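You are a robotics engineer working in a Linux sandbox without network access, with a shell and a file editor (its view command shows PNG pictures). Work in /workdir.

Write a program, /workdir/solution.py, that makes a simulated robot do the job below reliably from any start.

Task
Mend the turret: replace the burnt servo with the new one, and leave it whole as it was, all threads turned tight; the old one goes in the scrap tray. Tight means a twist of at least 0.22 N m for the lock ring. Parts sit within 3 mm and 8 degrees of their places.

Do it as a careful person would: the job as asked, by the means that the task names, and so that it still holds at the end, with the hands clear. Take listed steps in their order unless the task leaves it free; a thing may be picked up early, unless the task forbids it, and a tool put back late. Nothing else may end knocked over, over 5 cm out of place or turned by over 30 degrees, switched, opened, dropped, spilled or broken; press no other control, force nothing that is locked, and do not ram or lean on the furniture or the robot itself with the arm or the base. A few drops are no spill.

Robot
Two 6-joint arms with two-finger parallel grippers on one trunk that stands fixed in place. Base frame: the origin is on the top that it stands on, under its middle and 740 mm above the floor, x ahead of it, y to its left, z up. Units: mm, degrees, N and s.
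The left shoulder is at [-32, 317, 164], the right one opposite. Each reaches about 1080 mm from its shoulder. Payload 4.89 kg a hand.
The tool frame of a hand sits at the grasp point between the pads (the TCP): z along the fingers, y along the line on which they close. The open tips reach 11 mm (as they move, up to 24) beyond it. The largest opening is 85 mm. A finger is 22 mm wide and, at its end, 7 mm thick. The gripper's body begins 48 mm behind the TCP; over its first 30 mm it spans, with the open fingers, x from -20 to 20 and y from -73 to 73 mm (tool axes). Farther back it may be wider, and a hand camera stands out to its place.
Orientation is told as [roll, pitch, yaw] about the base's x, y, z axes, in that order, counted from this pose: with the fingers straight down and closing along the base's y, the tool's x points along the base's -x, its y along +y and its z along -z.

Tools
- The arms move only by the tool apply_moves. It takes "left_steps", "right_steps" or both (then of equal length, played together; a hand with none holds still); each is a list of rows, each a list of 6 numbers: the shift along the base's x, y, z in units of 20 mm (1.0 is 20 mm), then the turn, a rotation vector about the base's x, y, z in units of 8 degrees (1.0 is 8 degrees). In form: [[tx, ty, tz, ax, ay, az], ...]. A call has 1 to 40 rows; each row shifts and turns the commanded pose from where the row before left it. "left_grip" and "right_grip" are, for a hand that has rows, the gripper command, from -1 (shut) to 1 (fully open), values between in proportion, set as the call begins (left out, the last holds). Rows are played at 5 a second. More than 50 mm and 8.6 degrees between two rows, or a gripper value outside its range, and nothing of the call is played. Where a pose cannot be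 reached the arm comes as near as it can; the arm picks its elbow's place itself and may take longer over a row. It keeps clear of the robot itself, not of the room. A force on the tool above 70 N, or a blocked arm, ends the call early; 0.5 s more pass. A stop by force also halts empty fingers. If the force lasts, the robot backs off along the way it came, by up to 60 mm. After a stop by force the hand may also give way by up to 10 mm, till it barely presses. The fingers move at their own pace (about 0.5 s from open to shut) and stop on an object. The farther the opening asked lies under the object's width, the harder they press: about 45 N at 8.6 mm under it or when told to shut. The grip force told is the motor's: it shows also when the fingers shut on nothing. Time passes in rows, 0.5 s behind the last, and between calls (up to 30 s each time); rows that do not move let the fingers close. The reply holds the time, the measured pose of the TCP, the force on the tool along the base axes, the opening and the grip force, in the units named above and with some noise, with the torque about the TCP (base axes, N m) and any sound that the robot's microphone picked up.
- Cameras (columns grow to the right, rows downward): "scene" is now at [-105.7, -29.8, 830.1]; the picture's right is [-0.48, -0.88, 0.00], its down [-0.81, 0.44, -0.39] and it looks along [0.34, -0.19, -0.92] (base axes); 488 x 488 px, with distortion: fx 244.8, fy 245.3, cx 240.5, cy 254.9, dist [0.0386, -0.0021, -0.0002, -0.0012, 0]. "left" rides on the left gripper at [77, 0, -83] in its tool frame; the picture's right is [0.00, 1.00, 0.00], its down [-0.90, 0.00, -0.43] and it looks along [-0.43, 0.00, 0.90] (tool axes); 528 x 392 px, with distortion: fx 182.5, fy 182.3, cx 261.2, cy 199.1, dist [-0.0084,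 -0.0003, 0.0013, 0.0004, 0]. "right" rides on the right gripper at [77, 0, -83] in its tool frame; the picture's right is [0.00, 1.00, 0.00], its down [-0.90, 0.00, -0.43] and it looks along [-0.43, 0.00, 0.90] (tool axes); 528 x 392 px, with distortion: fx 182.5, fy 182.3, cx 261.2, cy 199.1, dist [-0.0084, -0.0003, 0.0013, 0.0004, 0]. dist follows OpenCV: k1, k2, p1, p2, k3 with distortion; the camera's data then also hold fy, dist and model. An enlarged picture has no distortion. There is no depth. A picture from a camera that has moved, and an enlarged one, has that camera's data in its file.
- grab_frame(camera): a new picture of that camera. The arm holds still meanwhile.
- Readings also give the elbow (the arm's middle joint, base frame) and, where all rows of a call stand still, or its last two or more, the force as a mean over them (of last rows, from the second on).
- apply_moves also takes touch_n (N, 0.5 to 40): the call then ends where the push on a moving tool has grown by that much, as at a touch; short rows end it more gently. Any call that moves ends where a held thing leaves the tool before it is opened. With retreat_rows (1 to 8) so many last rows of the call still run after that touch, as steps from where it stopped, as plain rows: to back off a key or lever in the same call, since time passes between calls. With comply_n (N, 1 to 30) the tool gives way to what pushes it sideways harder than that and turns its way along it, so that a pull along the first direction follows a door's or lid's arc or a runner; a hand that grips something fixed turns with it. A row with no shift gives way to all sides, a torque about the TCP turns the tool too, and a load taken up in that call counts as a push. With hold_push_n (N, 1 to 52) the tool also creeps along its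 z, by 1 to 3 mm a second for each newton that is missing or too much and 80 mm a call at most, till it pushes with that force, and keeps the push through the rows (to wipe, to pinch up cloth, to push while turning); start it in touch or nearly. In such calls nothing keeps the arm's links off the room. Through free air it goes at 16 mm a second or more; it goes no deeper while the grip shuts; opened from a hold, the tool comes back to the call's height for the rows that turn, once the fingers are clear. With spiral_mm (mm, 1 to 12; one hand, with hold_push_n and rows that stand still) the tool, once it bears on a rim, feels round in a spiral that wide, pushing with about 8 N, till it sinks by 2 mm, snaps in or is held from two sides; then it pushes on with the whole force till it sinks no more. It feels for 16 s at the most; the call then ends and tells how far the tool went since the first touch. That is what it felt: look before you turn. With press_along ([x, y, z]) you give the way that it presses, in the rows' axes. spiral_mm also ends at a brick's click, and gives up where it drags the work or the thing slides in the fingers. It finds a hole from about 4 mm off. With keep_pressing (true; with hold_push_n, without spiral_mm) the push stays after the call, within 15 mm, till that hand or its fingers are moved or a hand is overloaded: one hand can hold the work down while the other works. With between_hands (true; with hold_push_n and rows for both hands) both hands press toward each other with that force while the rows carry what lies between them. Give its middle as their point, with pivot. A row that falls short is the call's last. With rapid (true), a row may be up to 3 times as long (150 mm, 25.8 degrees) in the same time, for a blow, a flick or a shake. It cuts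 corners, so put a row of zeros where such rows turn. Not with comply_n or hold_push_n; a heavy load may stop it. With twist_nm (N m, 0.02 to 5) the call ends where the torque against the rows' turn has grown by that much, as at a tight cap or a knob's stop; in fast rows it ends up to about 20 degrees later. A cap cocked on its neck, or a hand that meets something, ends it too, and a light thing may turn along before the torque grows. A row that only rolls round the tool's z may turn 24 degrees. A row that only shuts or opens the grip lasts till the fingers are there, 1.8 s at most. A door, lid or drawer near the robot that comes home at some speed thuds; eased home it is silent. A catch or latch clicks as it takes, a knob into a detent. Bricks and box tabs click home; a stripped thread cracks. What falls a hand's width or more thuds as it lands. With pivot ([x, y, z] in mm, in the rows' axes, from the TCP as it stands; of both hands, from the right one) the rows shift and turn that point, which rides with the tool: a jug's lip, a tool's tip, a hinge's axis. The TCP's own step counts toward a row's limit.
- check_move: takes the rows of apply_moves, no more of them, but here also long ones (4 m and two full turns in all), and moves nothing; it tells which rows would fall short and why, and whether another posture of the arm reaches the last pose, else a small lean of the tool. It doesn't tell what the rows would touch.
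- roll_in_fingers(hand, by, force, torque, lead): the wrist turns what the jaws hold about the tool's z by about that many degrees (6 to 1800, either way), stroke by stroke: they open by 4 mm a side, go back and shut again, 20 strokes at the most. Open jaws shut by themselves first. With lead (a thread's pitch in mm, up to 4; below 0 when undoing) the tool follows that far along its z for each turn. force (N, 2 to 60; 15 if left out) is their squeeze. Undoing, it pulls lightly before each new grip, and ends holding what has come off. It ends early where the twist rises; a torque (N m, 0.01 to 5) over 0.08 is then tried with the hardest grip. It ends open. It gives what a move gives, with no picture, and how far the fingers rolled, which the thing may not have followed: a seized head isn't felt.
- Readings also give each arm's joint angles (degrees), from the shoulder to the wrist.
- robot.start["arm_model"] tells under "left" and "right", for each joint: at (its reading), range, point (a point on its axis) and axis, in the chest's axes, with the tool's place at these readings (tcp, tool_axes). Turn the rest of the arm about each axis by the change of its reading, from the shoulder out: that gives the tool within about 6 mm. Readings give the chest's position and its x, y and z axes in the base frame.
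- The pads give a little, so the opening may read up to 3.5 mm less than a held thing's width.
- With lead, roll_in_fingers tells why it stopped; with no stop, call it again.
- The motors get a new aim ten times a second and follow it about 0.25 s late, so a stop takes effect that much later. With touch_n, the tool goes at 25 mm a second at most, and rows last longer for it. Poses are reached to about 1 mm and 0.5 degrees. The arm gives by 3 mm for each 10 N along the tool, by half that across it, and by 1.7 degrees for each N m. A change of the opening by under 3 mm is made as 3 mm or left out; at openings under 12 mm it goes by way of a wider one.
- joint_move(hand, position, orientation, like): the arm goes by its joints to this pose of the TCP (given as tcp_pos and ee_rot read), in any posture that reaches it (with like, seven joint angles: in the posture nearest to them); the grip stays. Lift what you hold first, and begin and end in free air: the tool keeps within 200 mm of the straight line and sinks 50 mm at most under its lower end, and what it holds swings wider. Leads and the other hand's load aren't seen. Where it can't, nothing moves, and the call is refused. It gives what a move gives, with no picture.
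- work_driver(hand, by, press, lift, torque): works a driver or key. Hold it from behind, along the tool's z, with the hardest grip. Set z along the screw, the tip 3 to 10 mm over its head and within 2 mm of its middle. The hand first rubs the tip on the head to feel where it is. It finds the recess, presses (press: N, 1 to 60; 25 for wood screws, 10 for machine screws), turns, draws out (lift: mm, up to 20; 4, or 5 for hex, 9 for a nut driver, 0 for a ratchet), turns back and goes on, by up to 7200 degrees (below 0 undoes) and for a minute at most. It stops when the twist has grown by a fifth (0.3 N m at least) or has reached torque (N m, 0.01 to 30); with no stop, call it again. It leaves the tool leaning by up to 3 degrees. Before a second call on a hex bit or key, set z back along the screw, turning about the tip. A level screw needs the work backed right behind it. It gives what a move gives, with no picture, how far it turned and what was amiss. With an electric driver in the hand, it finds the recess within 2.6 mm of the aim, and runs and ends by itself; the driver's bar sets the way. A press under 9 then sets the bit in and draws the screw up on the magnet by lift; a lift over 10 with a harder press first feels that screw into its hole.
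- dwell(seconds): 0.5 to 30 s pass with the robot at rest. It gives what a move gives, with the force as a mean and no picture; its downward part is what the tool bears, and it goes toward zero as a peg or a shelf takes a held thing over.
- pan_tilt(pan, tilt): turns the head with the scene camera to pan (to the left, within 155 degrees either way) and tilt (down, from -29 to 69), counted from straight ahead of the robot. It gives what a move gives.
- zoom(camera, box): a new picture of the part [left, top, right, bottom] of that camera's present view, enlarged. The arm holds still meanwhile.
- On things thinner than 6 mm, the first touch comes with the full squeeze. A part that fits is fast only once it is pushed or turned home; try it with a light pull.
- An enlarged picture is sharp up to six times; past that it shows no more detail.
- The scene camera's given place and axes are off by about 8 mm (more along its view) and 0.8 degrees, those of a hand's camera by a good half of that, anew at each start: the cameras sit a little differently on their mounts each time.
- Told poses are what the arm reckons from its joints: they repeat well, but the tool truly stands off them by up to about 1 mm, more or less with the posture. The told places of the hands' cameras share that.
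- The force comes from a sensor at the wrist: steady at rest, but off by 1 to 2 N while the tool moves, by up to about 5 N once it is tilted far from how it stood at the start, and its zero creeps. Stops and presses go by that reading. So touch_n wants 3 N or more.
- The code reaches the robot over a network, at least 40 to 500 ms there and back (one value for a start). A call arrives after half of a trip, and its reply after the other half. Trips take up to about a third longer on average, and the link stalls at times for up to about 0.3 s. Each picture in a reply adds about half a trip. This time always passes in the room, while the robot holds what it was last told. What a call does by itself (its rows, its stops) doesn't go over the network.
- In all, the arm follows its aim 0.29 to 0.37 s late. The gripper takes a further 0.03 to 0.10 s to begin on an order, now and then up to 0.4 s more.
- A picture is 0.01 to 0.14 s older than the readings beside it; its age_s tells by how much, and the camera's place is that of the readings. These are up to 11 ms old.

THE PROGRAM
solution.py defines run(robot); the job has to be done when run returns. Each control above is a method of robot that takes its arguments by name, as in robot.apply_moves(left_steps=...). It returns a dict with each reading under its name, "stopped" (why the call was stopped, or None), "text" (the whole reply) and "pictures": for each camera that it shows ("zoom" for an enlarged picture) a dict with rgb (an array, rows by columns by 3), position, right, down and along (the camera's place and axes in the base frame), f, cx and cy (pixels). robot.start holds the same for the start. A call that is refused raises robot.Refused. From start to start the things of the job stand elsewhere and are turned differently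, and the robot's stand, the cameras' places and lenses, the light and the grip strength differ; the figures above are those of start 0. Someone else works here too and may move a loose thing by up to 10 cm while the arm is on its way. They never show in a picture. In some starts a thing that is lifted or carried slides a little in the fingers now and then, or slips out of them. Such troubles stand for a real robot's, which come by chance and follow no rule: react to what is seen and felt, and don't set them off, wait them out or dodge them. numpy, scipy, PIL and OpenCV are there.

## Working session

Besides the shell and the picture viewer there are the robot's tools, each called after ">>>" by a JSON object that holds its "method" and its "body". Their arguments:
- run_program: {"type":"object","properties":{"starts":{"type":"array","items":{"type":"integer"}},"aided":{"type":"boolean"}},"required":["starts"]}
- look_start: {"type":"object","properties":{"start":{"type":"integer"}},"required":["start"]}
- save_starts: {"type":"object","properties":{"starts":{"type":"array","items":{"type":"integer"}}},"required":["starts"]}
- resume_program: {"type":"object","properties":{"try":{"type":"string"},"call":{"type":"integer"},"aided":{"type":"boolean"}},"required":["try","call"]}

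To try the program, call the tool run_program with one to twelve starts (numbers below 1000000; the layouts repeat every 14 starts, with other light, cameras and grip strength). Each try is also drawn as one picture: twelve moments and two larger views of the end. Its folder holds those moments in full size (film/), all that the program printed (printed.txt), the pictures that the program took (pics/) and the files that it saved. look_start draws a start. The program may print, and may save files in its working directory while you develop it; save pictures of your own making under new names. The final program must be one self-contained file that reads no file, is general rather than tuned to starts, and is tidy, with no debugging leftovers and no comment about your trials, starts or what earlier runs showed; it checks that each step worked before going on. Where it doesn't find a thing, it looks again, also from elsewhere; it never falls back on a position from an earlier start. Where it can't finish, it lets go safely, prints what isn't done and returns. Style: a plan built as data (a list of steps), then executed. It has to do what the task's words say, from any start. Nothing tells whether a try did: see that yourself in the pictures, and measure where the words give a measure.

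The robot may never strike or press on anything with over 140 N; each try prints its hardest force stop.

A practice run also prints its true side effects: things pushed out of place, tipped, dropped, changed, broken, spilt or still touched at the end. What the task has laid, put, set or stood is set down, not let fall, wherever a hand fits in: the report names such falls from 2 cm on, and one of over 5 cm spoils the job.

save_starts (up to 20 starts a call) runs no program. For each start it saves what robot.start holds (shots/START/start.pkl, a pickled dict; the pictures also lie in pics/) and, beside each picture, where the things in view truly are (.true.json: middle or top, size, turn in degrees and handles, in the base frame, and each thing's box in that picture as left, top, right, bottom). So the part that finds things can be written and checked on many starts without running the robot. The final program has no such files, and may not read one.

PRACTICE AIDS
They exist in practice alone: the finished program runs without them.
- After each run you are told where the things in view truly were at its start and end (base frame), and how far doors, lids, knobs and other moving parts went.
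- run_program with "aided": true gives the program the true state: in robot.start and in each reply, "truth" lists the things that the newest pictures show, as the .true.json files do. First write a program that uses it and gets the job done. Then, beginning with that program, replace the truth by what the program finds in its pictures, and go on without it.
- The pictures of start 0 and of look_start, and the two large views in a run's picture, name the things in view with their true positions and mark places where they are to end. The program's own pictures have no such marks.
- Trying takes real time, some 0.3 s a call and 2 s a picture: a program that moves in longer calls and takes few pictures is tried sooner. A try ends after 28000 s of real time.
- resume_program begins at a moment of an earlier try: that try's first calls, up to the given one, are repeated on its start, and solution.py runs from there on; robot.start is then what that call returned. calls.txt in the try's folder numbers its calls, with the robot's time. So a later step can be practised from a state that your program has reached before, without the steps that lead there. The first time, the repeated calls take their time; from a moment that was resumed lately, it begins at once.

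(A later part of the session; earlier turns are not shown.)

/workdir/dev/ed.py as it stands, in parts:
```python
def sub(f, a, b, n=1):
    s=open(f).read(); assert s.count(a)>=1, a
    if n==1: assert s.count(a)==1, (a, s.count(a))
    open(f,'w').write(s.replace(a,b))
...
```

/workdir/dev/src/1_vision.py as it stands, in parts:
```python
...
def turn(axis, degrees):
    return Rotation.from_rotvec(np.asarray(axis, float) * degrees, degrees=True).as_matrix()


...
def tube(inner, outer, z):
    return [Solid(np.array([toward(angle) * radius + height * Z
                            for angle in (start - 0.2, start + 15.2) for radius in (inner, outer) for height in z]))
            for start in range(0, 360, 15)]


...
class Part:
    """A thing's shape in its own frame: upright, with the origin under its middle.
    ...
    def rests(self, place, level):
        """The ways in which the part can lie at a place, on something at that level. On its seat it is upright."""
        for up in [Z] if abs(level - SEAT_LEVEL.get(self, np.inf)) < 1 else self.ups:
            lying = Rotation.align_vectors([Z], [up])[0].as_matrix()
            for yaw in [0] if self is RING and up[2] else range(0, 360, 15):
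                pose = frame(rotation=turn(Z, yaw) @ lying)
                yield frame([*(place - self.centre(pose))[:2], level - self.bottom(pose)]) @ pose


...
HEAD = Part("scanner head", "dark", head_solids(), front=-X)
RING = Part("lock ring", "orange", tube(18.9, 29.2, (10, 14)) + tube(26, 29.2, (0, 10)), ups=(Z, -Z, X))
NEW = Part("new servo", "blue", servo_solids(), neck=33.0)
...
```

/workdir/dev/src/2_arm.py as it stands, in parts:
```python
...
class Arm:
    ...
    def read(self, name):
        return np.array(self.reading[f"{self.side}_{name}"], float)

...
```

```bash
cd /workdir && sed -n 1,380p dev/src/3_job.py
```

```text
# ---------------------------------------------------------------- finding things

HOVER = 125.0  # TCP height at which empty fingers pass over everything on the table
WORK_RADIUS = 325.0  # how far from the turret the hand works while it is low
ROOM_BEHIND = 240.0  # how far behind the turret the forearm may come while it is low
LOOKOUTS = [((70, 40, 310), 0), ((80, -40, 310), 0), ((20, 120, 310), -90), ((140, 150, 310), 0), ((60, 0, 310), 70)]


def is_upright(pose):
    return angle_between(pose[:3, 2], Z) < 6


def is_level(pose):
    return abs(pose[2, :3]).max() > 0.995


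def agree(part, first, second, distance, degrees):
    axes = [2] if part in (RING, TRAY) else [0, 2]
    return (norm(part.centre(first) - part.centre(second)) < distance
            and all(angle_between(first[:3, axis], second[:3, axis]) < degrees for axis in axes))


class Scout:
    """Looks with the hand camera, and keeps track of where things are."""

    def __init__(self, robot):
        self.robot, self.arm, self.idle_arm = robot, Arm(robot, "left"), Arm(robot, "right")
        picture, gaze = robot.start["pictures"]["left"], robot.start["pictures"]["scene"]
        camera = frame(picture["position"], np.column_stack([picture[key] for key in ("right", "down", "along")]))
        self.mounting = inv(self.arm.pose) @ camera
        self.mounting[:3, :3] = Rotation.from_matrix(self.mounting[:3, :3]).as_matrix()
        self.lens = View(picture, self.mounting, self.arm.pose, self.arm.opening)
        eye, along = np.array(gaze["position"]), np.array(gaze["along"])
        self.middle = eye - along * eye[2] / along[2]  # where the head looks; later the turret's foot
        self.where = {}  # the poses of the things that lie still, as last seen
        self.last_place = {}  # where a search for a thing begins
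        self.seats = {}  # the poses in which the parts belong on the turret

    def view_of(self, reply, name):
        return View(reply["pictures"][name], self.mounting, self.arm.pose, self.arm.opening)

    def wide_view(self):
        return self.view_of(self.robot.grab_frame(camera=self.arm.side), self.arm.side)

    def close_view(self, place, size):
        point = apply(inv(self.arm.pose @ self.mounting), place)
        whole = np.array(self.lens.clear.shape[::-1])
        box = whole * min(1, self.lens.focal[1] * (size + 44) / max(point[2], 1) / whole[1])
        corner = np.clip(self.lens.project(point) - box / 2, 0, whole - box)
        box = [int(value) for value in (*corner, *(corner + box))]
        return self.view_of(self.robot.zoom(camera=self.arm.side, box=box), "zoom")

    def lookouts(self, around):
        """Takes the hand to one high lookout after the other, and yields the view from each."""
        for offset, yaw in LOOKOUTS:
            tool = tool_pose(around + offset, yaw)
            if self.arm.reaches(tool):
                self.arm.rise_to(200)
                self.arm.move(tool, within=8)
                yield self.wide_view()

    def sight(self, part, place, levels):
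        """Looks closely at a place where the part may lie on one of the levels. Returns its pose, or None."""
        views = [self.close_view(place, part.size + 50)]
        guesses = [pose for level in levels for pose in part.rests(place, level)]
        fit = recognise(views, part, guesses, ON_A_LEVEL, 105)
        if fit.quality < GOOD_FIT + 0.1:
            askew = recognise(views, part, guesses, ANYHOW, 105)
            if askew.quality > fit.quality + 0.05 and -6 < part.bottom(askew.pose) < 75:
                fit = askew
        twins = [other.centre(pose) for other, pose in self.where.items() if {other, part} == {HEAD, BURNT}]
        if fit.quality < GOOD_FIT or any(norm(part.centre(fit.pose) - twin) < 20 for twin in twins):
            return None
        return fit.pose

    def leads(self, view, part, level):
        """Places within reach where the view has a patch of the part's colour, the clearest first."""
        return [place for place in patches(view, part, self.middle, level) if 250 < norm(place - self.arm.base) < 1020]

    def confirm(self, part, views, places_in, levels_at):
        """Follows up places in one view after the other, till two views from apart show the part at the same one."""
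        sightings = []
        for wide in views:
            for place in places_in(wide):
                pose = self.sight(part, place, levels_at(place))
                if pose is not None:
                    eye, centre = wide.pose[:3, 3], part.centre(pose)
                    if any(norm(centre - seen) < 15 and norm(eye - origin) > 50 for origin, seen in sightings):
                        return pose
                    sightings.append((eye, centre))
                    break
        return None

    def off_axis(self, place):
        return norm((place - self.middle)[:2])

    def note(self, part, pose):
        if is_upright(pose):
            pose = frame(pose[:3, 3], turn(Z, heading(pose[:3, 0])))
        self.where[part], self.last_place[part] = pose, part.centre(pose)

    def examine(self, part, pose):
        """Looks at a part from three sides to settle how it lies, and notes that if it shows."""
        centre, views = part.centre(pose), []
        for wrists in ((-120, -80), (0, 40, -40), (120, 80)):
            for yaw in (self.arm.yaw_for(centre, wrist) for wrist in wrists):
                tool = tool_pose([*(centre - 50 * toward(yaw))[:2], HOVER + 10], yaw)
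                if self.off_axis((tool @ self.mounting)[:3, 3]) < WORK_RADIUS and self.arm.reaches(tool):
                    self.arm.travel(tool, within=8, opening=WIDEST)
                    views.append(self.close_view(centre, part.size + 20))
                    break
        fit = recognise(views, part, [pose, *part.rests(centre, part.bottom(pose))], ANYHOW, 120)
        if fit.quality >= GOOD_FIT and len(views) > 1:
            self.note(part, fit.pose)

    def locate(self, part):
        """The part's pose as last seen; if there is none, it is searched for from here and from the lookouts."""
        def places_in(view):
            near = self.last_place.get(part, self.middle)
            return sorted(self.leads(view, part, 15.0), key=lambda place: norm(place - near))[:5]

        def levels_at(place):
            on_turret = part is not TRAY and self.off_axis(place) < 75
            return [MAT_LEVEL / 2] + ([PLATE_TOP, SEAT_LEVEL[part], BOSS_TOP] if on_turret else [])

        if part not in self.where:
            pose = self.confirm(part, itertools.chain([self.wide_view()], self.lookouts(self.middle)), places_in, levels_at)
            if pose is None:
                raise Setback(f"the {part.name} is nowhere to be seen")
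            self.note(part, pose)
            if part is not TRAY:
                self.examine(part, pose)
        return self.where[part]

    def still_there(self, part):
        """Looks at the part where it is thought to be. Returns the view, or None if the part lies otherwise."""
        expected = self.where.pop(part)
        view = self.close_view(part.centre(expected), part.size)
        fit = recognise([view], part, [expected, expected @ HALF_TURN], ON_A_LEVEL)
        if fit.quality < GOOD_FIT or not agree(part, expected, fit.pose, 12, 12):
            return None
        self.note(part, fit.pose)
        return view

    def on_its_seat(self, part):
        return part in self.where and agree(part, self.seats[part], self.where[part], 3.5, 6)

    def inspect_seat(self, part):
        """Looks from two places how the part sits on the turret."""
        seat, yaw, views = self.seats[part], tool_angles(self.arm.pose)[0], []
        for ahead in (-10, 50):
            self.arm.travel(tool_pose([*(seat[:3, 3] + ahead * toward(yaw))[:2], HOVER], yaw))
            views.append(self.close_view(part.centre(seat), part.size))
        guesses = [frame(rise * Z) @ pose for pose in (seat, seat @ HALF_TURN) for rise in (0, 6, 12)]
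        fit = max((refine(views, part, pose, (1, 1, 20, 1, 1, 2)) for pose in guesses), key=lambda fit: fit.quality)
        self.where.pop(part, None)
        if fit.quality >= GOOD_FIT - 0.1:
            self.note(part, fit.pose)
        if not self.on_its_seat(part):
            raise Setback(f"the {part.name} does not sit in its place")

    def obstacles(self, leave_out=None):
        """The corners of each convex piece of what stands on the table."""
        return [apply(pose, solid.points) for part, pose in self.where.items() if part is not leave_out
                for solid in part.solids]

    def room_at(self, points, leave_out=None):
        """How far each point is from everything that stands on the table."""
        return np.min([np.maximum(gap_to(corners, points), points[..., 2] - corners[:, 2].max())
                       for corners in self.obstacles(leave_out)], axis=0)


# ---------------------------------------------------------------- taking and putting

Grasp = namedtuple("Grasp", "yaw tilt then_tilt", defaults=(None,))
ANY_YAW = (0, -45, 45, -90, 90, -135, 180)
GRIP_DEPTH, HALF_PAD = 8.0, 11.0


def by_the_neck(pose, grasp):
    return is_upright(pose) and grasp.tilt == 0


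def by_the_sides(part, pose, grasp):
    return part is RING or abs(toward(grasp.yaw + 90) @ pose[:3, 1]) > 0.7


def width_across(part, pose, grasp):
    points = part.points[part.points[:, 2] > part.neck[2] - GRIP_DEPTH] if by_the_neck(pose, grasp) else part.points
    return np.ptp(apply(pose, points) @ toward(grasp.yaw + 90))


def centre_height(part, pose):
    return part.centre(pose)[2] - part.bottom(pose)


def grasp_pose(part, pose, grasp):
    """The tool pose with the pads well on the part and the tips clear of what it lies on, also once it is turned over."""
    centre = apply(pose, part.neck if by_the_neck(pose, grasp) else part.middle)
    ends = [(grasp.tilt, centre[2] - part.bottom(pose))]
    if grasp.then_tilt is not None:
        turned = frame(rotation=turn(toward(grasp.yaw + 90), grasp.then_tilt - grasp.tilt)) @ pose
        ends.append((grasp.then_tilt, centre_height(part, turned)))

    def depth(aside):
        slants = [(*toward(tilt)[:2], height) for tilt, height in ends]
        return min(GRIP_DEPTH, *((height - 2.5 - HALF_PAD * abs(sin) + aside * sin) / cos for cos, sin, height in slants))

    aside = max(sorted(range(-8, 9), key=abs), key=lambda aside: min(depth(aside), HALF_PAD - abs(aside)))
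    reach = fingertip(width_across(part, pose, grasp))
    return tool_pose(centre, grasp.yaw, grasp.tilt) @ frame([aside, 0, depth(aside) - reach])


def ways_to_grasp(part, pose):
    if part is RING:
        yaws = range(0, 180, 30) if abs(pose[2, 2]) > 0.995 else [heading(pose[:3, 2])]
    else:
        slopes = abs(pose[2, :3])
        yaws = [heading(axis) + 90 for axis in pose[:3, :3].T[slopes <= max(0.15, slopes.min())]]
    return [Grasp(yaw + half, tilt) for yaw in yaws for half in (0, 180) for tilt in (0, -12, 12, -22, 22, -30, 32, 42)]


def tumbling_grasp(part, pose, yaw):
    """The grasp, as near to that yaw as may be, whose change of tilt brings the part nearer to upright."""
    if part is not RING:
        line = heading(pose[:3, int(abs(pose[2, 1]) < 0.5)])
    else:
        line = yaw + 90 if abs(pose[2, 2]) > 0.95 else heading(pose[:3, 2]) + 90
    axis = max((line, line + 180), key=lambda axis: (turn(toward(axis), 90) @ pose[:3, 2])[2])
    angle = min(90, angle_between(pose[:3, 2], Z))
    return min(Grasp(axis - 90, -angle / 3, angle * 2 / 3), Grasp(axis + 90, angle * 2 / 3, -angle / 3),
               key=lambda grasp: abs(wrap(grasp.yaw - yaw)))


class Handler(Scout):
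    """Picks parts up and sets them down."""

    def __init__(self, robot):
        super().__init__(robot)
        self.held = self.in_hand = self.held_tilt = None
        self.ground = None  # the last map of the open ground

    def places(self):
        """A grid on the table, the plain ground round each of its points, and its merit as a place for a part."""
        fresh = (open_ground(view, self.middle) for view in self.lookouts(self.middle))
        for self.ground in itertools.chain([self.ground] if self.held and self.ground else [], fresh):
            grid, plain = self.ground
            room = np.min([plain, self.room_at(grid)]
                          + [norm((grid - tool[:3, 3])[..., :2], axis=2) - 40 for tool in self.arm.blocked], axis=0)
            away, reach, from_idle_arm = (norm(grid - point, axis=2)
                                          for point in (self.middle, self.arm.base, self.idle_arm.base))
            handy = (room > 40) & (away < WORK_RADIUS) & (reach < 850) & (from_idle_arm > 270)
            if handy.any():
                return grid, plain, np.where(handy, np.minimum(room, 60) - 0.12 * away, -np.inf)
        raise Setback("there is no free place on the table")

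    def free_spot(self):
        grid, _, merit = self.places()
        return grid.reshape(-1, 3)[merit.argmax()]

    def free_lane(self, part):
        """A free spot and a yaw, along which there is room for the hand to lean far to either side."""
        grid, plain, merit = self.places()
        rough = (plain == 0) & (norm(grid - self.last_place[part], axis=2) > part.size / 1.5)
        tall = self.room_at(grid + 40 * Z, part) < 5
        options = []
        for yaw in heading(self.middle - self.arm.base) + np.arange(-80, 21, 8):
            score = merit - 300 * share_along(rough, yaw, -130, 70) - 2000 * share_along(tall, yaw, -130, 250)
            for tilt in (-30, 60):
                score[(self.arm.forearm_end(grid, yaw, tilt) - self.middle) @ X > ROOM_BEHIND] = -np.inf
            options.append((score.max(), yaw, grid.reshape(-1, 3)[score.argmax()]))
        for score, yaw, spot in sorted(options, reverse=True):
            leans = ((30, 0), (30, -30), (30, 60), (HOVER + 20, 60))
            tools = [tool_pose(spot + height * Z, yaw, tilt) for height, tilt in leans]
            if score > -np.inf and self.arm.reaches(*tools):
                return spot, yaw
        raise Setback(f"there is no room to stand the {part.name} up")

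    def room_for(self, part, grasp):
        """How far the open hand stays from all else as it takes the part."""
        pose = self.where[part]
        pieces = [solid.points for solid in gripper_solids(width_across(part, pose, grasp) + 14)] + [CAMERA_BODY]
        points = np.vstack([np.linspace(piece, np.roll(piece, step, 0), 3, endpoint=False).reshape(-1, 3)
                            for piece in pieces for step in (2, 4)])
        return self.room_at(apply(grasp_pose(part, pose, grasp), points), part).min()

    def choose_grasp(self, part, then=lambda grasp: 0):
        """The grasp within reach that has most room and least tilt. then tells what a grasp costs later on."""
        pose, options = self.where[part], []
        for grasp in ways_to_grasp(part, pose):
            tool, room = grasp_pose(part, pose, grasp), self.room_for(part, grasp)
            barred = room < -1.5 or any(agree(HEAD, tool, other, 15, 20) for other in self.arm.blocked)
            far_out = max(0, self.off_axis((tool @ self.mounting)[:3, 3]) - 170)
            cost = (3 * max(0, 6 - room) + far_out / 4 + abs(grasp.tilt) + 20 * (not by_the_sides(part, pose, grasp))
                    + abs(self.arm.wrist_at(tool)) / 60 + then(grasp))
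            options.append((barred, cost, grasp, tool))
        for barred, _, grasp, tool in sorted(options, key=lambda option: option[:2]):
            if barred and part.bottom(pose) < PLATE_TOP + 8:
                self.draw_out(part)
                raise Setback(f"the {part.name} had no room round it for the fingers")
            if self.arm.reaches(at_height(tool, HOVER), frame(-10 * Z) @ tool):
                return grasp
        raise Setback(f"the {part.name} is out of reach")

    def draw_out(self, part):
        """Slides a part towards open ground, with the shut fingertips pressed lightly on it."""
        pose = self.where.pop(part)
        points, centre = apply(pose, part.points), part.centre(pose)
        walls = [corners for corners in self.obstacles() if corners[:, 2].max() > part.bottom(pose) + 3]

        def freedom(angle):
            swept = np.array([points + far * toward(angle) for far in (10, 25, 40)])
            room = np.min([gap_to(corners, swept).min(1) for corners in walls], axis=0)
            return np.minimum(room, 25).sum() - self.off_axis(centre + 40 * toward(angle)) / 10

        angle, top = max(range(0, 360, 20), key=freedom), points[:, 2].max()
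        tools = [tool_pose([*centre[:2], top + fingertip(0)], angle + half) for half in (0, 180, 90, -90)]
        tool = next((tool for tool in tools if self.arm.reaches(at_height(tool, HOVER), tool)), None)
        if tool is None:
            raise Setback(f"the {part.name} is out of reach")
        self.arm.travel(at_height(tool, HOVER), opening=0)
        self.arm.sink_to(tool[2, 3] - 8, 4, pace=3)
        self.arm.spin(0, rise=-1.5)
        self.arm.feel(45 * toward(angle), 15, pace=3)
        self.arm.rise_to(HOVER)

    def strain(self, place, yaw):
        """The cost of a yaw that the wrist cannot take at a place."""
        return 100 * (abs(self.arm.wrist_at(tool_pose(place, yaw))) > WRIST_LIMIT - 2)

    def pick(self, part, grasp, look=True):
        """Takes the part, after looking at it from above and once more with the fingers beside it."""
        pose = self.where[part]
        opening = width_across(part, pose, grasp) + 16
        hover = at_height(grasp_pose(part, pose, grasp), max(HOVER, part.centre(pose)[2] + 65))
        if look:
            ahead = frame(45 * toward(grasp.yaw)) @ hover
            self.arm.travel(ahead if grasp.tilt <= 0 and self.arm.reaches(ahead) else hover, opening=opening)
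            from_above = self.still_there(part)
            if from_above is None:
                raise Setback(f"the {part.name} lies otherwise than it did")
            grasp = grasp._replace(yaw=grasp.yaw + self.turned_since(part, pose, grasp))
            pose = self.where[part]
        tool = grasp_pose(part, pose, grasp)
        self.arm.travel(at_height(tool, hover[2, 3]), opening=opening)
        self.lower_fingers(part, tool)
        del self.where[part]
        if look:
            beside = self.close_view(part.centre(pose), part.size)
            pose = refine([from_above, beside], part, pose, UPRIGHT if is_level(pose) else ANYHOW).pose
            if refine([beside], part, pose, (0.3,) * 6).quality < GOOD_FIT - 0.15:
                raise Setback(f"the {part.name} is no longer between the fingers")
            tool = grasp_pose(part, pose, grasp)
            if norm(tool[:3, 3] - self.arm.pose[:3, 3]) > 1.5:
                self.arm.move(tool, 3)
        self.arm.close_on(width_across(part, pose, grasp))
        self.hold(part, self.as_gripped(part, pose), grasp.tilt)

    def turned_since(self, part, before, grasp):
        """How far the part's sides that the grasp closes on have turned since it had that pose."""
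        if part is RING and abs(before[2, 2]) > 0.9:
            return 0.0
        now = self.where[part]
        if part is RING:
            return wrap(heading(now[:3, 2]) - heading(before[:3, 2]))
        return wrap(heading(now[:3, :3] @ before[:3, :3].T @ toward(grasp.yaw + 90)) - grasp.yaw - 90)

    def lower_fingers(self, part, tool):
        """Brings the open fingers down beside the part, feeling for anything in their way."""
        top = apply(self.where[part], part.points)[:, 2].max()
        self.arm.move(at_height(tool, min(self.arm.pose[2, 3], max(top + 32, tool[2, 3]))), 20, within=1)
        self.arm.sink_to(tool[2, 3], 7, pace=4)
        self.arm.play([STILL])
        if self.arm.pose[2, 3] > tool[2, 3] + 3:
            self.arm.blocked.append(tool)
            del self.where[part]
            raise Setback(f"the fingers do not get down beside the {part.name}")
```

```bash
cd /workdir && sed -n 380,730p dev/src/3_job.py
```

```text
    def as_gripped(self, part, pose):
        """The part's pose in the tool frame, once the fingers have centred it and laid it flat on the pads."""
        relative = inv(self.arm.pose) @ pose
        if part is not RING:
            axis = max(relative[:3, :3].T, key=lambda axis: abs(axis[1]))
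            flat = Rotation.align_vectors([Y], [axis * np.sign(axis[1])])[0].as_rotvec(degrees=True)
            relative = nudge(relative, np.array([0, 0, 0, *flat]), part.middle)
        across = apply(relative, part.points)[:, 1]
        return frame(-(across.max() + across.min()) / 2 * Y) @ relative

    def hold(self, part, in_hand, tilt=0):
        self.held, self.in_hand, self.held_tilt = part, in_hand, tilt

    def look_in_hand(self):
        """Measures how far the upright part has slid in the fingers."""
        part, pose = self.held, self.arm.pose @ self.in_hand
        view = self.close_view(part.centre(pose), part.size)
        fit = max((refine([view], part, frame(-slide * Z) @ pose, (0.5, 0.5, 8, 1, 1, 0.3)) for slide in (0, 4, 8)),
                  key=lambda fit: fit.quality)
        if fit.quality < GOOD_FIT - 0.1 or not is_upright(fit.pose):
            raise Setback(f"the {part.name} has shifted in the fingers")
        self.in_hand = inv(view.tool) @ frame(part.centre(fit.pose) - part.centre(pose)) @ pose

    def resting_pose(self, spot, level, yaws, tilt):
        """A tool pose within reach at which the held part rests over a spot, on that level."""
        for yaw in yaws:
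            tool = tool_pose(np.zeros(3), yaw, tilt)
            pose = tool @ self.in_hand
            tool = frame([*(spot - self.held.centre(pose))[:2], level - self.held.bottom(pose)]) @ tool
            if self.arm.reaches(at_height(tool, tool[2, 3] + 60), tool):
                return tool
        raise Setback(f"the place for the {self.held.name} is out of reach")

    def carry_over(self, tool):
        """Lifts the held part clear of all that is near its way, and carries it to above a tool pose."""
        part, ends = self.held, [self.arm.pose, tool]
        way = np.linspace(*(part.centre(end @ self.in_hand)[:2] for end in ends), 12)
        level = 16 + max([PLATE_TOP] + [corners[:, 2].max() for corners in self.obstacles()
                                        if gap_to(corners, way).min() < 100])
        height = level + max(end[2, 3] - part.bottom(end @ self.in_hand) for end in ends)
        self.arm.rise_to(height, 10)
        self.arm.move(at_height(tool, height), 20)

    def set_down(self, tool):
        """Lowers the held part till it stands, lets go, and looks how it lies."""
        part, pose = self.held, tool @ self.in_hand
        if self.arm.sink_to(tool[2, 3] + 16, 6, pace=5):
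            self.arm.blocked.append(tool)
            raise Setback(f"something lies where the {part.name} was to go")
        if not self.arm.sink_to(tool[2, 3] - 10, 4):
            raise Setback(f"the {part.name} found nothing to stand on")
        self.let_go()
        self.arm.rise_to(HOVER)
        self.note(part, pose)
        if not (is_upright(pose) and self.still_there(part)):
            self.where.pop(part, None)
            self.examine(part, pose)
        self.locate(part)

    def put_on(self, spot, yaws=ANY_YAW, tilt=None):
        tool = self.resting_pose(spot, MAT_LEVEL / 2, yaws, self.held_tilt if tilt is None else tilt)
        self.carry_over(tool)
        self.set_down(tool)

    def let_go(self):
        self.last_place[self.held] = self.held.centre(self.arm.pose @ self.in_hand)
        self.held = None
        self.arm.open_to(self.arm.opening + 14)

    def stand_up(self, part):
        """Turns a part that has fallen over upright again, by up to a quarter turn at a time."""
        spot, yaw = self.free_lane(part)
        for _ in range(6):
            pose = self.locate(part)
            if is_upright(pose):
                return
            tumble = tumbling_grasp(part, pose, yaw)
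            if abs(wrap(yaw - tumble.yaw)) < 20 and norm((part.centre(pose) - spot)[:2]) < 45:
                self.pick(part, tumble)
                self.put_on(spot, [yaw], tumble.then_tilt)
            else:
                grasp = self.choose_grasp(part, lambda grasp: self.strain(spot, grasp.yaw + yaw - tumble.yaw))
                self.pick(part, grasp)
                self.put_on(spot, [grasp.yaw + yaw - tumble.yaw, *ANY_YAW])
        raise Setback(f"the {part.name} will not stand up")

    def pick_for_seat(self, part):
        """Takes the part upright and straight from above; where it lies badly for that, it is moved first."""
        seat = self.seats[part]
        if not is_upright(self.locate(part)):
            self.stand_up(part)

        def cost_at_seat(grasp):
            if part is RING:
                return 0
            yaw = grasp.yaw + heading(seat[:3, 0]) - heading(self.where[part][:3, 0])
            return self.strain(self.middle, yaw) + 8 * (toward(yaw) @ seat[:3, :3] @ part.front > 0)

        for _ in range(3):
            grasp = self.choose_grasp(part, cost_at_seat)
            if grasp.tilt == 0 and by_the_sides(part, self.where[part], grasp):
                return self.pick(part, grasp)
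            spot = self.free_spot()
            self.pick(part, grasp)
            self.put_on(spot)
        raise Setback(f"the {part.name} cannot be taken from above")

    def recover(self):
        """Sets down whatever is in the fingers, opens them and lifts the hand clear."""
        if self.held and self.arm.held_width:
            with contextlib.suppress(Setback, self.robot.Refused):
                self.put_on(self.free_spot())
        if self.held:
            self.arm.held_width = None
            if self.arm.opening > 4:
                self.arm.sink_to(0, 4, pace=3)
            self.let_go()
        elif self.arm.is_shut:
            self.arm.open_to(self.arm.opening + 14)
        self.arm.rise_to(HOVER)


# ---------------------------------------------------------------- the job

STROKE_WRIST, RING_OPENING = 140.0, 72.0
SNUG, TIGHT_ENOUGH, TIGHT = 0.15, 0.32, 0.45  # N m


class Job(Handler):
    """The steps. Each begins from whatever state it finds, so that it can be tried again."""

    def clear_idle_arm(self):
        self.idle_arm.swing_back()

    def spot_head(self):
        """Looks from above at whatever has the ring's colour, till the head is seen standing over it."""
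        for view in self.lookouts(self.middle):
            for lead in self.leads(view, RING, BOSS_TOP)[:2]:
                views = itertools.islice(self.lookouts(lead * [1, 1, 0]), 3)
                head = self.confirm(HEAD, views, lambda _: [lead + 25 * Z], lambda _: [SEAT_LEVEL[HEAD]])
                if head is not None and is_upright(head):
                    return frame([*head[:2, 3], SEAT_LEVEL[HEAD]], turn(Z, heading(head[:3, 0])))
        raise Setback("the turret is nowhere to be seen")

    def find_turret(self):
        """Measures the turret from all round, and notes how its parts sit on it."""
        head, views = self.spot_head(), []
        self.arm.move(tool_pose(head[:3, 3] + 150 * Z, 0), within=8)
        for yaw, ahead, height in ((90, 40, 92), (-90, 40, 92), (0, 40, 92), (0, 0, 79)):
            self.arm.move(tool_pose(head[:3, 3] + ahead * toward(yaw) + height * Z, yaw))
            views.append(self.close_view(head[:3, 3], 80))
        self.mounting, head, ring = calibrate(views, self.mounting, head)
        self.middle = ring[:3, 3] * [1, 1, 0]
        shaft = max((head[:3, :3] @ way for way in (X, Y, -X, -Y)), key=lambda way: way @ (head - ring)[:3, 3])
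        mount = frame(self.middle, turn(Z, heading(shaft)))
        self.seats = {HEAD: head, RING: ring, NEW: frame(SEAT_LEVEL[NEW] * Z) @ mount}
        for part, pose in ((MOUNT, mount), (HEAD, head), (RING, ring), (BURNT, self.seats[NEW])):
            self.note(part, pose)

    def in_tray(self, part):
        pose = self.locate(part)
        x, y, _ = apply(inv(self.locate(TRAY)), part.centre(pose))
        return abs(x) < 48 and abs(y) < 33 and part.bottom(pose) < TRAY_FLOOR + 6

    def on_thread(self):
        pose = self.locate(RING)
        return (is_upright(pose) and self.off_axis(pose[:3, 3]) < 3
                and SEAT_LEVEL[RING] - 3 < pose[2, 3] < SEAT_LEVEL[RING] + THREAD_LENGTH + 3)

    def take_off(self, part):
        """Takes the part off the turret and sets it down on a free spot."""
        if self.off_axis(part.centre(self.locate(part))) > 100 and not self.in_tray(part):
            return
        spot = self.free_spot()
        if part is RING and self.on_thread():
            self.unscrew()
        else:
            self.pick(part, self.choose_grasp(part))
        self.put_on(spot)

    def grip_ring(self, level, wrist):
        """Winds the open hand to a wrist angle over the ring, which stands at that level, and grips it."""
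        self.note(RING, frame(self.middle + level * Z))
        pose = self.where[RING]
        if self.off_axis(self.arm.pose[:3, 3]) > 3 or self.arm.pose[2, 3] > BOSS_TOP + 30:
            tool = grasp_pose(RING, pose, Grasp(self.arm.yaw_for(self.middle, wrist), 0))
            self.arm.travel(at_height(tool, HOVER), opening=RING_OPENING)
            self.lower_fingers(RING, tool)
        else:
            self.arm.open_to(RING_OPENING)
            self.arm.spin(wrist - self.arm.wrist)
        self.arm.move(grasp_pose(RING, pose, Grasp(tool_angles(self.arm.pose)[0], 0)), 3, within=1)
        self.arm.tare()
        del self.where[RING]
        self.arm.close_on(width_across(RING, pose, Grasp(0, 0)))
        return self.as_gripped(RING, pose)

    def unscrew(self):
        """Turns the ring back, with a light pull, till the pull meets nothing. Ends holding it."""
        level = max(self.where[RING][2, 3], SEAT_LEVEL[RING])
        for _ in range(7):
            in_hand = self.grip_ring(level, -STROKE_WRIST)
            self.arm.spin(0, rise=2)
            rise = THREAD_PITCH * 2 * STROKE_WRIST / 360
            if self.arm.spin(2 * STROKE_WRIST, rise):
                raise Setback("the lock ring will not turn")
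            if self.arm.pull < 2.5:
                self.arm.spin(0, rise=2.5)
                if self.arm.pull < 2.5:
                    return self.hold(RING, in_hand)
            level = min(level + rise, SEAT_LEVEL[RING] + THREAD_LENGTH)
        raise Setback("the lock ring does not come off")

    def scrap(self, part):
        """Sets the part down in the middle of the tray."""
        if self.in_tray(part):
            return
        seated = agree(part, self.seats[NEW], self.where[part], 6, 10)
        if seated:
            self.note(part, self.seats[NEW])
        self.pick(part, self.choose_grasp(part), look=not seated)
        for _ in range(4):
            tray = self.locate(TRAY)
            yaws = [heading(tray[:3, 0]) + side for side in (90, -90)]
            yaws.sort(key=lambda yaw: abs(wrap(yaw - tool_angles(self.arm.pose)[0])))
            tool = self.resting_pose(tray[:3, 3], TRAY_FLOOR, yaws, self.held_tilt)
            self.carry_over(tool)
            if self.still_there(TRAY):
                self.set_down(tool)
                break
        if self.held or not self.in_tray(part):
            raise Setback(f"the {part.name} is not in the tray")

    def insert(self, part, level, yaws):
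        """Lowers the held part over its seat till it is down on that level, feeling for the way in if it catches."""
        spot = part.centre(self.seats[part])
        self.carry_over(self.resting_pose(spot, level, yaws, 0))
        height = self.arm.pose[2, 3]
        for _ in range(3):
            self.look_in_hand()
            tool = self.resting_pose(spot, level, yaws, 0)
            self.arm.move(at_height(tool, height), 3, within=0.5)
            self.arm.sink_to(tool[2, 3] - 6, 6)
            if self.arm.pose[2, 3] > tool[2, 3] + 2.5:
                self.arm.feel_round()
            if self.arm.pose[2, 3] <= tool[2, 3] + 2.5:
                return
            self.arm.rise_to(height, 5)
        raise Setback(f"the {part.name} does not go into its place")

    def fit(self, part):
        """Puts the part on its seat, the way round that it was."""
        self.locate(part)
        if not self.on_its_seat(part):
            self.pick_for_seat(part)
            self.insert(part, SEAT_LEVEL[part], [tool_angles(self.seats[part] @ inv(self.in_hand))[0]])
            self.let_go()
        self.inspect_seat(part)

    def screw_on(self, part):
        """Puts the ring on its thread, runs it down and tightens it."""
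        if self.on_thread():
            level = self.where[part][2, 3]
            self.grip_ring(level, STROKE_WRIST)
        else:
            level = SEAT_LEVEL[part] + THREAD_LENGTH
            self.pick_for_seat(part)
            self.insert(part, level, [self.arm.yaw_for(self.middle, STROKE_WRIST)])
            self.last_place[part], self.held = self.middle, None
        for _ in range(7):
            self.arm.spin(0, rise=-1.5)
            wrist = self.arm.wrist
            snug = self.arm.spin(-2 * STROKE_WRIST, -THREAD_PITCH * 2 * STROKE_WRIST / 360, twist_nm=SNUG)
            level = max(level - THREAD_PITCH * (wrist - self.arm.wrist) / 360, SEAT_LEVEL[part])
            if snug:
                break
            self.grip_ring(level, STROKE_WRIST)
        else:
            raise Setback("the lock ring turns without taking hold")
        if level > SEAT_LEVEL[part] + THREAD_PITCH:
            self.note(part, frame(self.middle + level * Z))
            self.unscrew()
            raise Setback("the lock ring binds before it is down")
        self.tighten()
        self.arm.open_to(RING_OPENING)
        self.inspect_seat(part)

    def tighten(self):
        """Turns the snug ring on in small steps, till the twist that it bears at rest is well over what is asked."""
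        self.grip_ring(SEAT_LEVEL[RING], 0)
        twists = []
        while len(twists) < 70:
            self.arm.spin(-1.2)
            twists.append(self.arm.twist)
            if twists[-1] >= TIGHT or sum(twist >= TIGHT_ENOUGH for twist in twists) >= 16:
                return
        raise Setback("the lock ring does not get tight")

    def check_tray(self, part):
        """Looks once more that the part lies in the tray, and puts it back there if it does not."""
        self.arm.rise_to(200)
        self.arm.move(tool_pose(self.locate(TRAY)[:3, 3] + 40 * X + 200 * Z, 0), within=8)
        for thing in (TRAY, part):
            self.locate(thing)
            self.still_there(thing)
        self.scrap(part)

    def withdraw(self):
        self.arm.rise_to(260)


Step = namedtuple("Step", "purpose action parts", defaults=((),))
PLAN = [
    Step("swing the idle arm out of the way", Job.clear_idle_arm),
    Step("find the turret", Job.find_turret),
    Step("find the new servo", Job.locate, (NEW,)),
    Step("find the scrap tray", Job.locate, (TRAY,)),
    Step("take the head off", Job.take_off, (HEAD,)),
    Step("unscrew the lock ring", Job.take_off, (RING,)),
    Step("put the burnt servo in the scrap tray", Job.scrap, (BURNT,)),
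    Step("put the new servo in", Job.fit, (NEW,)),
    Step("screw the lock ring on tight", Job.screw_on, (RING,)),
    Step("put the head back on", Job.fit, (HEAD,)),
    Step("see that the burnt servo still lies in the tray", Job.check_tray, (BURNT,)),
    Step("draw the hand back", Job.withdraw),
]
ATTEMPTS = 8


def carry_out(job, step):
    for _ in range(ATTEMPTS):
        try:
            step.action(job, *step.parts)
            return True
        except (Setback, job.robot.Refused) as trouble:
            print(f"{step.purpose}: {trouble}")
            with contextlib.suppress(Setback, job.robot.Refused):
                job.recover()
    return False


def run(robot):
    job = Job(robot)
    for done, step in enumerate(PLAN):
        if not carry_out(job, step):
            print("Not done: " + "; ".join(step.purpose for step in PLAN[done:]) + ".")
            return
    print("The turret is mended.")
```

```bash
cd /workdir && cat dev/debug.py dev/faults.py dev/show.py dev/bench.py dev/bench_make.py
```

```text
# ================= dev only
import pickle, time, traceback
np.set_printoptions(precision=1, suppress=True, linewidth=200)
LOG, TRUTH, J, OTHER = [], {}, [], {}
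def now(): return '%5.0f' % J[0].arm.reading['time']
def take_truth(r):
    t = r.get('truth') or []
    if isinstance(t, dict): t = t.get('things', t)
    for x in t:
        if x['name'] in ('new servo', 'burnt servo', 'scanner head', 'lock ring', 'red scrap tray'):
            TRUTH[x['name'].replace('red ', '')] = x
        elif 'centre' in x and x['name'] == 'leaflet':
            key = x['centre'][1] > 0
            if key in OTHER and norm(np.subtract(OTHER[key], x['centre'])) > 1.5: print(now(), '!! LEAFLET', OTHER[key], x['centre'], J[0].arm.read('tcp_pos'), J[0].arm.read('ee_rot'))
            OTHER[key] = x['centre']
def err(part, pose):
    t = TRUTH.get(part.name)
    if not t: return ''
    c = apply(pose, part.middle - (1.7 * X if part is HEAD else 0))
    return 'err %s tyaw %s ttilt %s' % (c - t['centre'], t['yaw'], t['tilt'])
def desc(part, pose): return '%s %s yaw %.0f up %s' % (part.name, part.centre(pose), heading(pose[:3, 0]), (pose[2, :3] * 10).round() / 10)
class Spy:
    def __init__(s, r): s.r = r
    def __getattr__(s, n):
        a = getattr(s.r, n)
        if n in ('start', 'Refused'): return a
        def call(**kw):
            r = a(**kw); take_truth(r)
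            if n == 'apply_moves' and (kw.get('spiral_mm') or r['stopped'] and not any(k in r['stopped'] for k in ('as much as was asked', 'torque grew'))):
                print(now(), '   STOP', [l for l in r['text'].split('\n') if not l.startswith(('time', 'left_', 'right_', 'chest', 'head pan'))], r['left_wrist_force'], r['left_tcp_pos'])
            if 'sound' in r['text']: print(now(), '   SOUND', [l for l in r['text'].split('\n') if 'sound' in l])
            return r
        return call
def wrap_method(cls, name, after):
    f = getattr(cls, name)
    def g(s, *a, **k):
        r = f(s, *a, **k); after(s, r, *a, **k); return r
    setattr(cls, name, g)
def keep_view(s, v, reply, name):
    p = dict(reply['pictures'][name]); p['rgb'] = cv2.imencode('.png', p['rgb'])[1]
    v.n = len(LOG); LOG.append(dict(pic=p, tool=v.tool, w=s.arm.opening, mount=s.mounting, truth=dict(TRUTH), fits=[]))
wrap_method(Scout, 'view_of', keep_view)
_rec, _ref = recognise, refine
DEPTH = [0]
def recognise(views, part, *a, **k):
    DEPTH[0] += 1; f = _rec(views, part, *a, **k); DEPTH[0] -= 1
    for v in views: LOG[v.n]['fits'].append((part.name, f.pose, f.quality)); LOG[v.n]['group'] = [w.n for w in views]
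    return f
def refine(views, part, *a, **k):
    f = _ref(views, part, *a, **k)
    if not DEPTH[0]:
        for v in views: LOG[v.n]['fits'].append((part.name, f.pose, f.quality))
    return f
def lastq(): return '#%d q%s' % (len(LOG) - 1, [round(float(f[2]), 2) for f in LOG[-1]['fits']])
wrap_method(Scout, 'sight', lambda s, r, part, place, levels, *a: print(now(), '  sight', lastq(), part.name + ' none at %s' % place if r is None else desc(part, r) + ' ' + err(part, r)))
def known(s, part): return desc(part, s.where[part]) + ' ' + err(part, s.where[part]) if part in s.where else part.name + ' UNKNOWN'
wrap_method(Scout, 'examine', lambda s, r, part, pose: print(now(), '  EXAM', LOG[-1].get('group'), lastq(), known(s, part)))
wrap_method(Scout, 'still_there', lambda s, r, part: print(now(), '  still', lastq(), known(s, part)))
wrap_method(Handler, 'draw_out', lambda s, r, part: print(now(), '  DRAWN OUT', s.arm.read('tcp_pos')))
wrap_method(Handler, 'pick', lambda s, r, part, grasp, **k: print(now(), ' PICK', lastq(), part.name, np.array([wrap(grasp.yaw), grasp.tilt], float), 'w', s.arm.opening, err(part, s.arm.pose @ s.in_hand)))
wrap_method(Handler, 'look_in_hand', lambda s, r: print(now(), '  inhand', lastq(), s.held.centre(s.in_hand), err(s.held, s.arm.pose @ s.in_hand)))
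wrap_method(Handler, 'free_spot', lambda s, r: print(now(), '  spot', r))
wrap_method(Handler, 'free_lane', lambda s, r, part: print(now(), '  lane', r))
wrap_method(Scout, 'inspect_seat', lambda s, r, part: print(now(), ' SEATED', lastq(), (s.where[part] - s.seats[part])[:3, 3], err(part, s.where[part])))
wrap_method(Job, 'insert', lambda s, r, part, level, yaws: print(now(), '  inserted gap %.1f' % (part.bottom(s.arm.pose @ s.in_hand) - level), s.arm.read('wrist_force'), TRUTH.get(part.name, {}).get('centre')))
wrap_method(Job, 'find_turret', lambda s, r: print(now(), ' TURRET', s.middle, desc(HEAD, s.seats[HEAD]), err(HEAD, s.seats[HEAD]), err(RING, s.seats[RING])))
wrap_method(Arm, 'spin', lambda s, r, degrees, *a, **k: degrees == -1.2 and print('%.2f' % s.twist, end=' ') or abs(degrees) > 100 and s.is_shut and print(now(), '  stroke', r, 'wrist', s.wrist, 'z %.1f pull %.1f twist %.2f' % (s.pose[2, 3], s.pull, s.twist), 'F', s.read('wrist_force'), TRUTH.get('lock ring', {}).get('centre')))
wrap_method(Job, 'tighten', lambda s, r: print())
_init = Job.__init__
def _new_init(s, robot): _init(s, robot); J.append(s)
Job.__init__ = _new_init
_carry_out = carry_out
def carry_out(job, step):
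    print(now(), '==', step.purpose); return _carry_out(job, step)
ATTEMPTS = 3
_run = run
def run(robot):
    t = time.time(); take_truth(robot.start)
    try: _run(Spy(robot))
    except Exception: print(traceback.format_exc())
    pickle.dump(LOG, open('log.pkl', 'wb')); print('real %.0f' % (time.time() - t), now())

# ================= dev only: dropped parts
import zlib
ATTEMPTS = 6
F = dict(armed=False, rng=None, now=False, P=0.8, tilt=0.0)
_co = carry_out
def carry_out(job, step):
    if F['rng'] is None: F['rng'] = np.random.default_rng(zlib.crc32(job.robot.start['pictures']['left']['rgb'].tobytes()))
    F['armed'] = F['rng'].random() < F['P']
    ok = _co(job, step); pickle.dump(LOG, open('log.pkl', 'wb')); return ok
_carry = Handler.carry_over
def carry_over(s, tool):
    F['now'], F['armed'] = F['armed'], False
    try: _carry(s, tool)
    finally: F['now'] = False
Handler.carry_over = carry_over
_move = Arm.move
def move(s, tool, pace=30.0, **k):
    if F['now'] and norm((tool - s.pose)[:2, 3]) > 5:
        F['now'] = False
        rows = rows_through(s.way_to(tool, pace)); n = int(F['rng'].integers(0, len(rows) + 1)); w = s.opening
        name = J[0].held.name
        if n: s.play(rows[:n])
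        r = s.robot.apply_moves(left_steps=(rows[n:n + 3] or [STILL]) + [STILL], left_grip=min(w + 14, 85) / 42.5 - 1)
        r = s.robot.apply_moves(left_steps=[STILL] * 4, left_grip=-1); s.reading.update(r)
        s.robot.grab_frame(camera='left'); t = TRUTH[name]
        print(now(), '!! DROP', name, n, 'of', len(rows), 'tcp', s.read('tcp_pos'), '->', t['centre'], 'yaw', t['yaw'], 'tilt', t['tilt'])
        s.play([STILL])
    return _move(s, tool, pace, **k)
Arm.move = move
"""usage: show.py RUN n n n ...   draws logged views with their best fit"""
import sys; __n=__name__; __name__='x'
exec(open('dev/t1.py').read())
def logged(run):
    L=pickle.load(open(glob.glob('runs/%s*/log.pkl'%run)[0],'rb'))
    for d in L: d['pic']['rgb']=cv2.imdecode(d['pic']['rgb'],1)
    return L
def lview(d): return View(d['pic'],d['mount'],d['tool'],d['w'])
if __n=='__main__':
    L=logged(sys.argv[1]); ims=[];lab=[]
    for n in sys.argv[2:]:
        d=L[int(n)]; v=lview(d)
        if d['fits']:
            name,pose,q=max(d['fits'],key=lambda f:f[2]); ims.append(overlay(v,PART[name],pose)); lab.append('%s %s %.2f'%(n,name,q))
        else: ims.append(v.rgb); lab.append(n)
    sheet(ims,min(4,len(ims)),w=400,labels=lab)
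"""usage: bench.py VISION.py [single|multi] [step]"""
import os; os.environ['OMP_NUM_THREADS']=os.environ['OPENBLAS_NUM_THREADS']='1'
import sys,time,pickle,multiprocessing
exec(open(sys.argv[1]).read()); cv2.setNumThreads(1)
PART={p.name:p for p in(HEAD,RING,NEW,BURNT,TRAY)}
cases=pickle.load(open('dev/cases.pkl','rb'))
def lview(d): return View(dict(d['pic'],rgb=cv2.imdecode(d['pic']['rgb'],1)),d['mount'],d['tool'],d['w'])
def one(i):
    c=cases[i]; part=PART[c['name']]; t=c['t']; ctr=np.array(t['centre'],float); rng=np.random.default_rng(i); t0=time.process_time()
    views=[lview(d) for d in c['views']]
    if len(views)==1:
        place=np.r_[ctr[:2]+rng.uniform(-5,5,2),15]
        levels=[1]+([PLATE_TOP,SEAT_LEVEL[part],BOSS_TOP] if norm((place-c['turret'])[:2])<75 else [])
        guesses=[p for l in levels for p in part.rests(place,l)]
        fit=recognise(views,part,guesses,ON_A_LEVEL,105)
        if fit.quality<GOOD_FIT+.1:
            a=recognise(views,part,guesses,ANYHOW,105)
            if a.quality>fit.quality+.05 and -6<part.bottom(a.pose)<75: fit=a
    else:
        fit=recognise(views,part,list(part.rests(ctr+np.r_[rng.uniform(-3,3,2),0],2)),ANYHOW,120)
    tilt=angle_between(fit.pose[:3,2],Z); e=part.centre(fit.pose)-ctr
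    ok=norm(e)<9 and abs(tilt-t['tilt'])<14
    if ok and t['tilt']<20 and part is not RING: ok=abs(wrap(heading(fit.pose[:3,0])-t['yaw']-(90 if part is HEAD else 0)))<10
    return i,ok,fit.quality,tilt,norm(e),time.process_time()-t0
if __name__=='__main__':
    multi=sys.argv[2]=='multi'; step=int(sys.argv[3]) if len(sys.argv)>3 else 1
    idx=[i for i,c in enumerate(cases) if (len(c['views'])>1)==multi][::step]
    R=multiprocessing.Pool(2).map(one,idx,1); tally=Counter()
    for i,ok,q,tilt,e,dt in R:
        c=cases[i]; k='right' if ok and q>=GOOD_FIT else 'weak' if ok else 'WRONG' if q>=GOOD_FIT else 'none'; tally[c['name'],k]+=1
        if k!='right' or multi: print(k,c['run'],c['n'],c['name'],'q %.2f tilt %.0f true %s err %.1f  %.1fs'%(q,tilt,c['t']['tilt'],e,dt))
    print(sorted(tally.items())); print(Counter(k for (_,k),n in tally.items() for _ in range(n)),'mean time %.1f'%np.mean([r[5] for r in R]))
import sys; __name__='x'
exec(open('dev/show.py').read().replace("__n=__name__","__n='y'"))
import os
cases=[]
for f in sorted(glob.glob('runs/02[2-9]*/log.pkl')+glob.glob('runs/03*/log.pkl')):
    run=f.split('/')[1]; L=pickle.load(open(f,'rb'))
    for n,d in enumerate(L):
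        if not d['fits']: continue
        name=d['fits'][0][0]
        if name=='scrap tray' or name not in d['truth']: continue
        t=d['truth'][name]; part=PART[name]; c=np.array(t['centre'],float)
        best=max(d['fits'],key=lambda f:f[2])
        if norm((part.centre(best[1])-c)[:2])>16 or c[2]>30: continue
        if d['tool'][2,3]<100 or d['w']<4: continue
        g=d.get('group',[n])
        if g[-1]!=n: continue
        tur=np.array(L[0]['truth']['lock ring']['centre'],float) if 'lock ring' in L[0]['truth'] else np.array(L[5]['truth']['lock ring']['centre'],float)
        cases.append(dict(run=run,n=n,name=name,t=t,views=[L[k] for k in g],turret=tur))
pickle.dump(cases,open('dev/cases.pkl','wb'))
print(len(cases),Counter((c['name'],len(c['views'])>1,c['t']['tilt']>10) for c in cases))
```

```bash
cd /workdir && cat dev/ed.py; python - <<'E'
exec(open('dev/ed.py').read())
sub(V,"for yaw in [0] if self is RING and up[2] else range(0, 360, 15):","for yaw in [0] if self is RING and not up[0] else range(0, 360, 15):")
sub(V,'''RING = Part("lock ring", "orange", tube(18.9, 29.2, (10, 14)) + tube(26, 29.2, (0, 10)), ups=(Z, -Z, X))''',
'''LEANING = turn(Y, 33) @ Z
RING = Part("lock ring", "orange", tube(18.9, 29.2, (10, 14)) + tube(26, 29.2, (0, 10)), ups=(Z, -Z, X, LEANING, -LEANING))''')
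E
python dev/bench_make.py; time python dev/bench.py dev/src/1_vision.py single
```

```text
def sub(f, a, b, n=1):
    s=open(f).read(); assert s.count(a)>=1, a
    if n==1: assert s.count(a)==1, (a, s.count(a))
    open(f,'w').write(s.replace(a,b))
def between(f, a, b, new):
    s=open(f).read(); assert s.count(a)==1,(a,s.count(a)); i=s.index(a); j=s.index(b,i+1)
    open(f,'w').write(s[:i]+new+s[j:])
V,A,J=['/workdir/dev/src/'+x for x in ('1_vision.py','2_arm.py','3_job.py')]
692 Counter({('lock ring', False, True): 125, ('new servo', False, False): 117, ('scanner head', False, True): 75, ('scanner head', False, False): 72, ('lock ring', False, False): 72, ('burnt servo', False, True): 62, ('new servo', False, True): 33, ('burnt servo', False, False): 27, ('scanner head', True, True): 27, ('lock ring', True, True): 20, ('burnt servo', True, True): 17, ('new servo', True, False): 12, ('lock ring', True, False): 12, ('new servo', True, True): 11, ('scanner head', True, False): 9, ('burnt servo', True, False): 1})
WRONG 024_start11 23 scanner head q 0.96 tilt 176 true 0 err 6.3  3.8s
none 024_start2 23 scanner head q 0.51 tilt 57 true 90 err 29.4  2.9s
WRONG 024_start2 56 lock ring q 0.81 tilt 0 true 180 err 0.6  0.6s
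WRONG 024_start2 57 lock ring q 0.78 tilt 0 true 180 err 0.6  0.6s
WRONG 024_start2 59 lock ring q 0.81 tilt 0 true 180 err 0.7  0.7s
WRONG 024_start2 65 lock ring q 0.81 tilt 0 true 180 err 0.9  0.6s
WRONG 024_start2 66 lock ring q 0.78 tilt 0 true 180 err 0.6  0.7s
WRONG 025_start10 43 new servo q 0.82 tilt 90 true 108 err 1.4  1.4s
WRONG 025_start11 135 new servo q 0.83 tilt 70 true 109 err 2.6  0.5s
none 026_start0 46 burnt servo q 0.43 tilt 0 true 90 err 16.8  0.7s
WRONG 026_start0 108 lock ring q 0.83 tilt 0 true 180 err 0.4  0.5s
WRONG 026_start15 99 scanner head q 0.91 tilt 171 true 90 err 4.2  1.9s
WRONG 026_start15 104 scanner head q 0.94 tilt 169 true 90 err 3.6  1.5s
WRONG 026_start2 57 lock ring q 0.86 tilt 0 true 169 err 2.1  1.5s
WRONG 026_start2 61 lock ring q 0.81 tilt 0 true 180 err 1.0  0.4s
WRONG 026_start2 67 lock ring q 0.81 tilt 0 true 180 err 0.8  0.8s
none 026_start2 95 scanner head q 0.49 tilt 107 true 180 err 7.0  1.6s
none 027_start0 42 burnt servo q 0.34 tilt 146 true 22 err 46.2  2.1s
WRONG 027_start0 50 burnt servo q 0.76 tilt 132 true 22 err 19.1  3.7s
none 027_start0 55 burnt servo q 0.55 tilt 19 true 22 err 9.8  2.8s
WRONG 027_start0 59 burnt servo q 0.66 tilt 156 true 22 err 1.0  3.5s
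WRONG 027_start0 62 burnt servo q 0.71 tilt 0 true 17 err 2.5  1.0s
WRONG 027_start0 64 burnt servo q 0.93 tilt 113 true 17 err 4.8  1.8s
WRONG 027_start0 68 burnt servo q 0.74 tilt 146 true 17 err 9.5  2.4s
WRONG 027_start0 80 new servo q 0.66 tilt 90 true 69 err 6.2  1.4s
WRONG 027_start0 82 new servo q 0.60 tilt 90 true 69 err 6.5  1.2s
WRONG 027_start0 109 lock ring q 0.87 tilt 0 true 172 err 1.0  0.7s
WRONG 027_start2 69 scanner head q 0.72 tilt 135 true 103 err 6.4  1.4s
[(('burnt servo', 'WRONG'), 5), (('burnt servo', 'none'), 3), (('burnt servo', 'right'), 81), (('lock ring', 'WRONG'), 10), (('lock ring', 'right'), 187), (('new servo', 'WRONG'), 4), (('new servo', 'right'), 146), (('scanner head', 'WRONG'), 4), (('scanner head', 'none'), 2), (('scanner head', 'right'), 141)]
Counter({'right': 555, 'WRONG': 23, 'none': 5}) mean time 0.7
real	3m39.445s
user	7m12.576s
sys	0m1.826s
```

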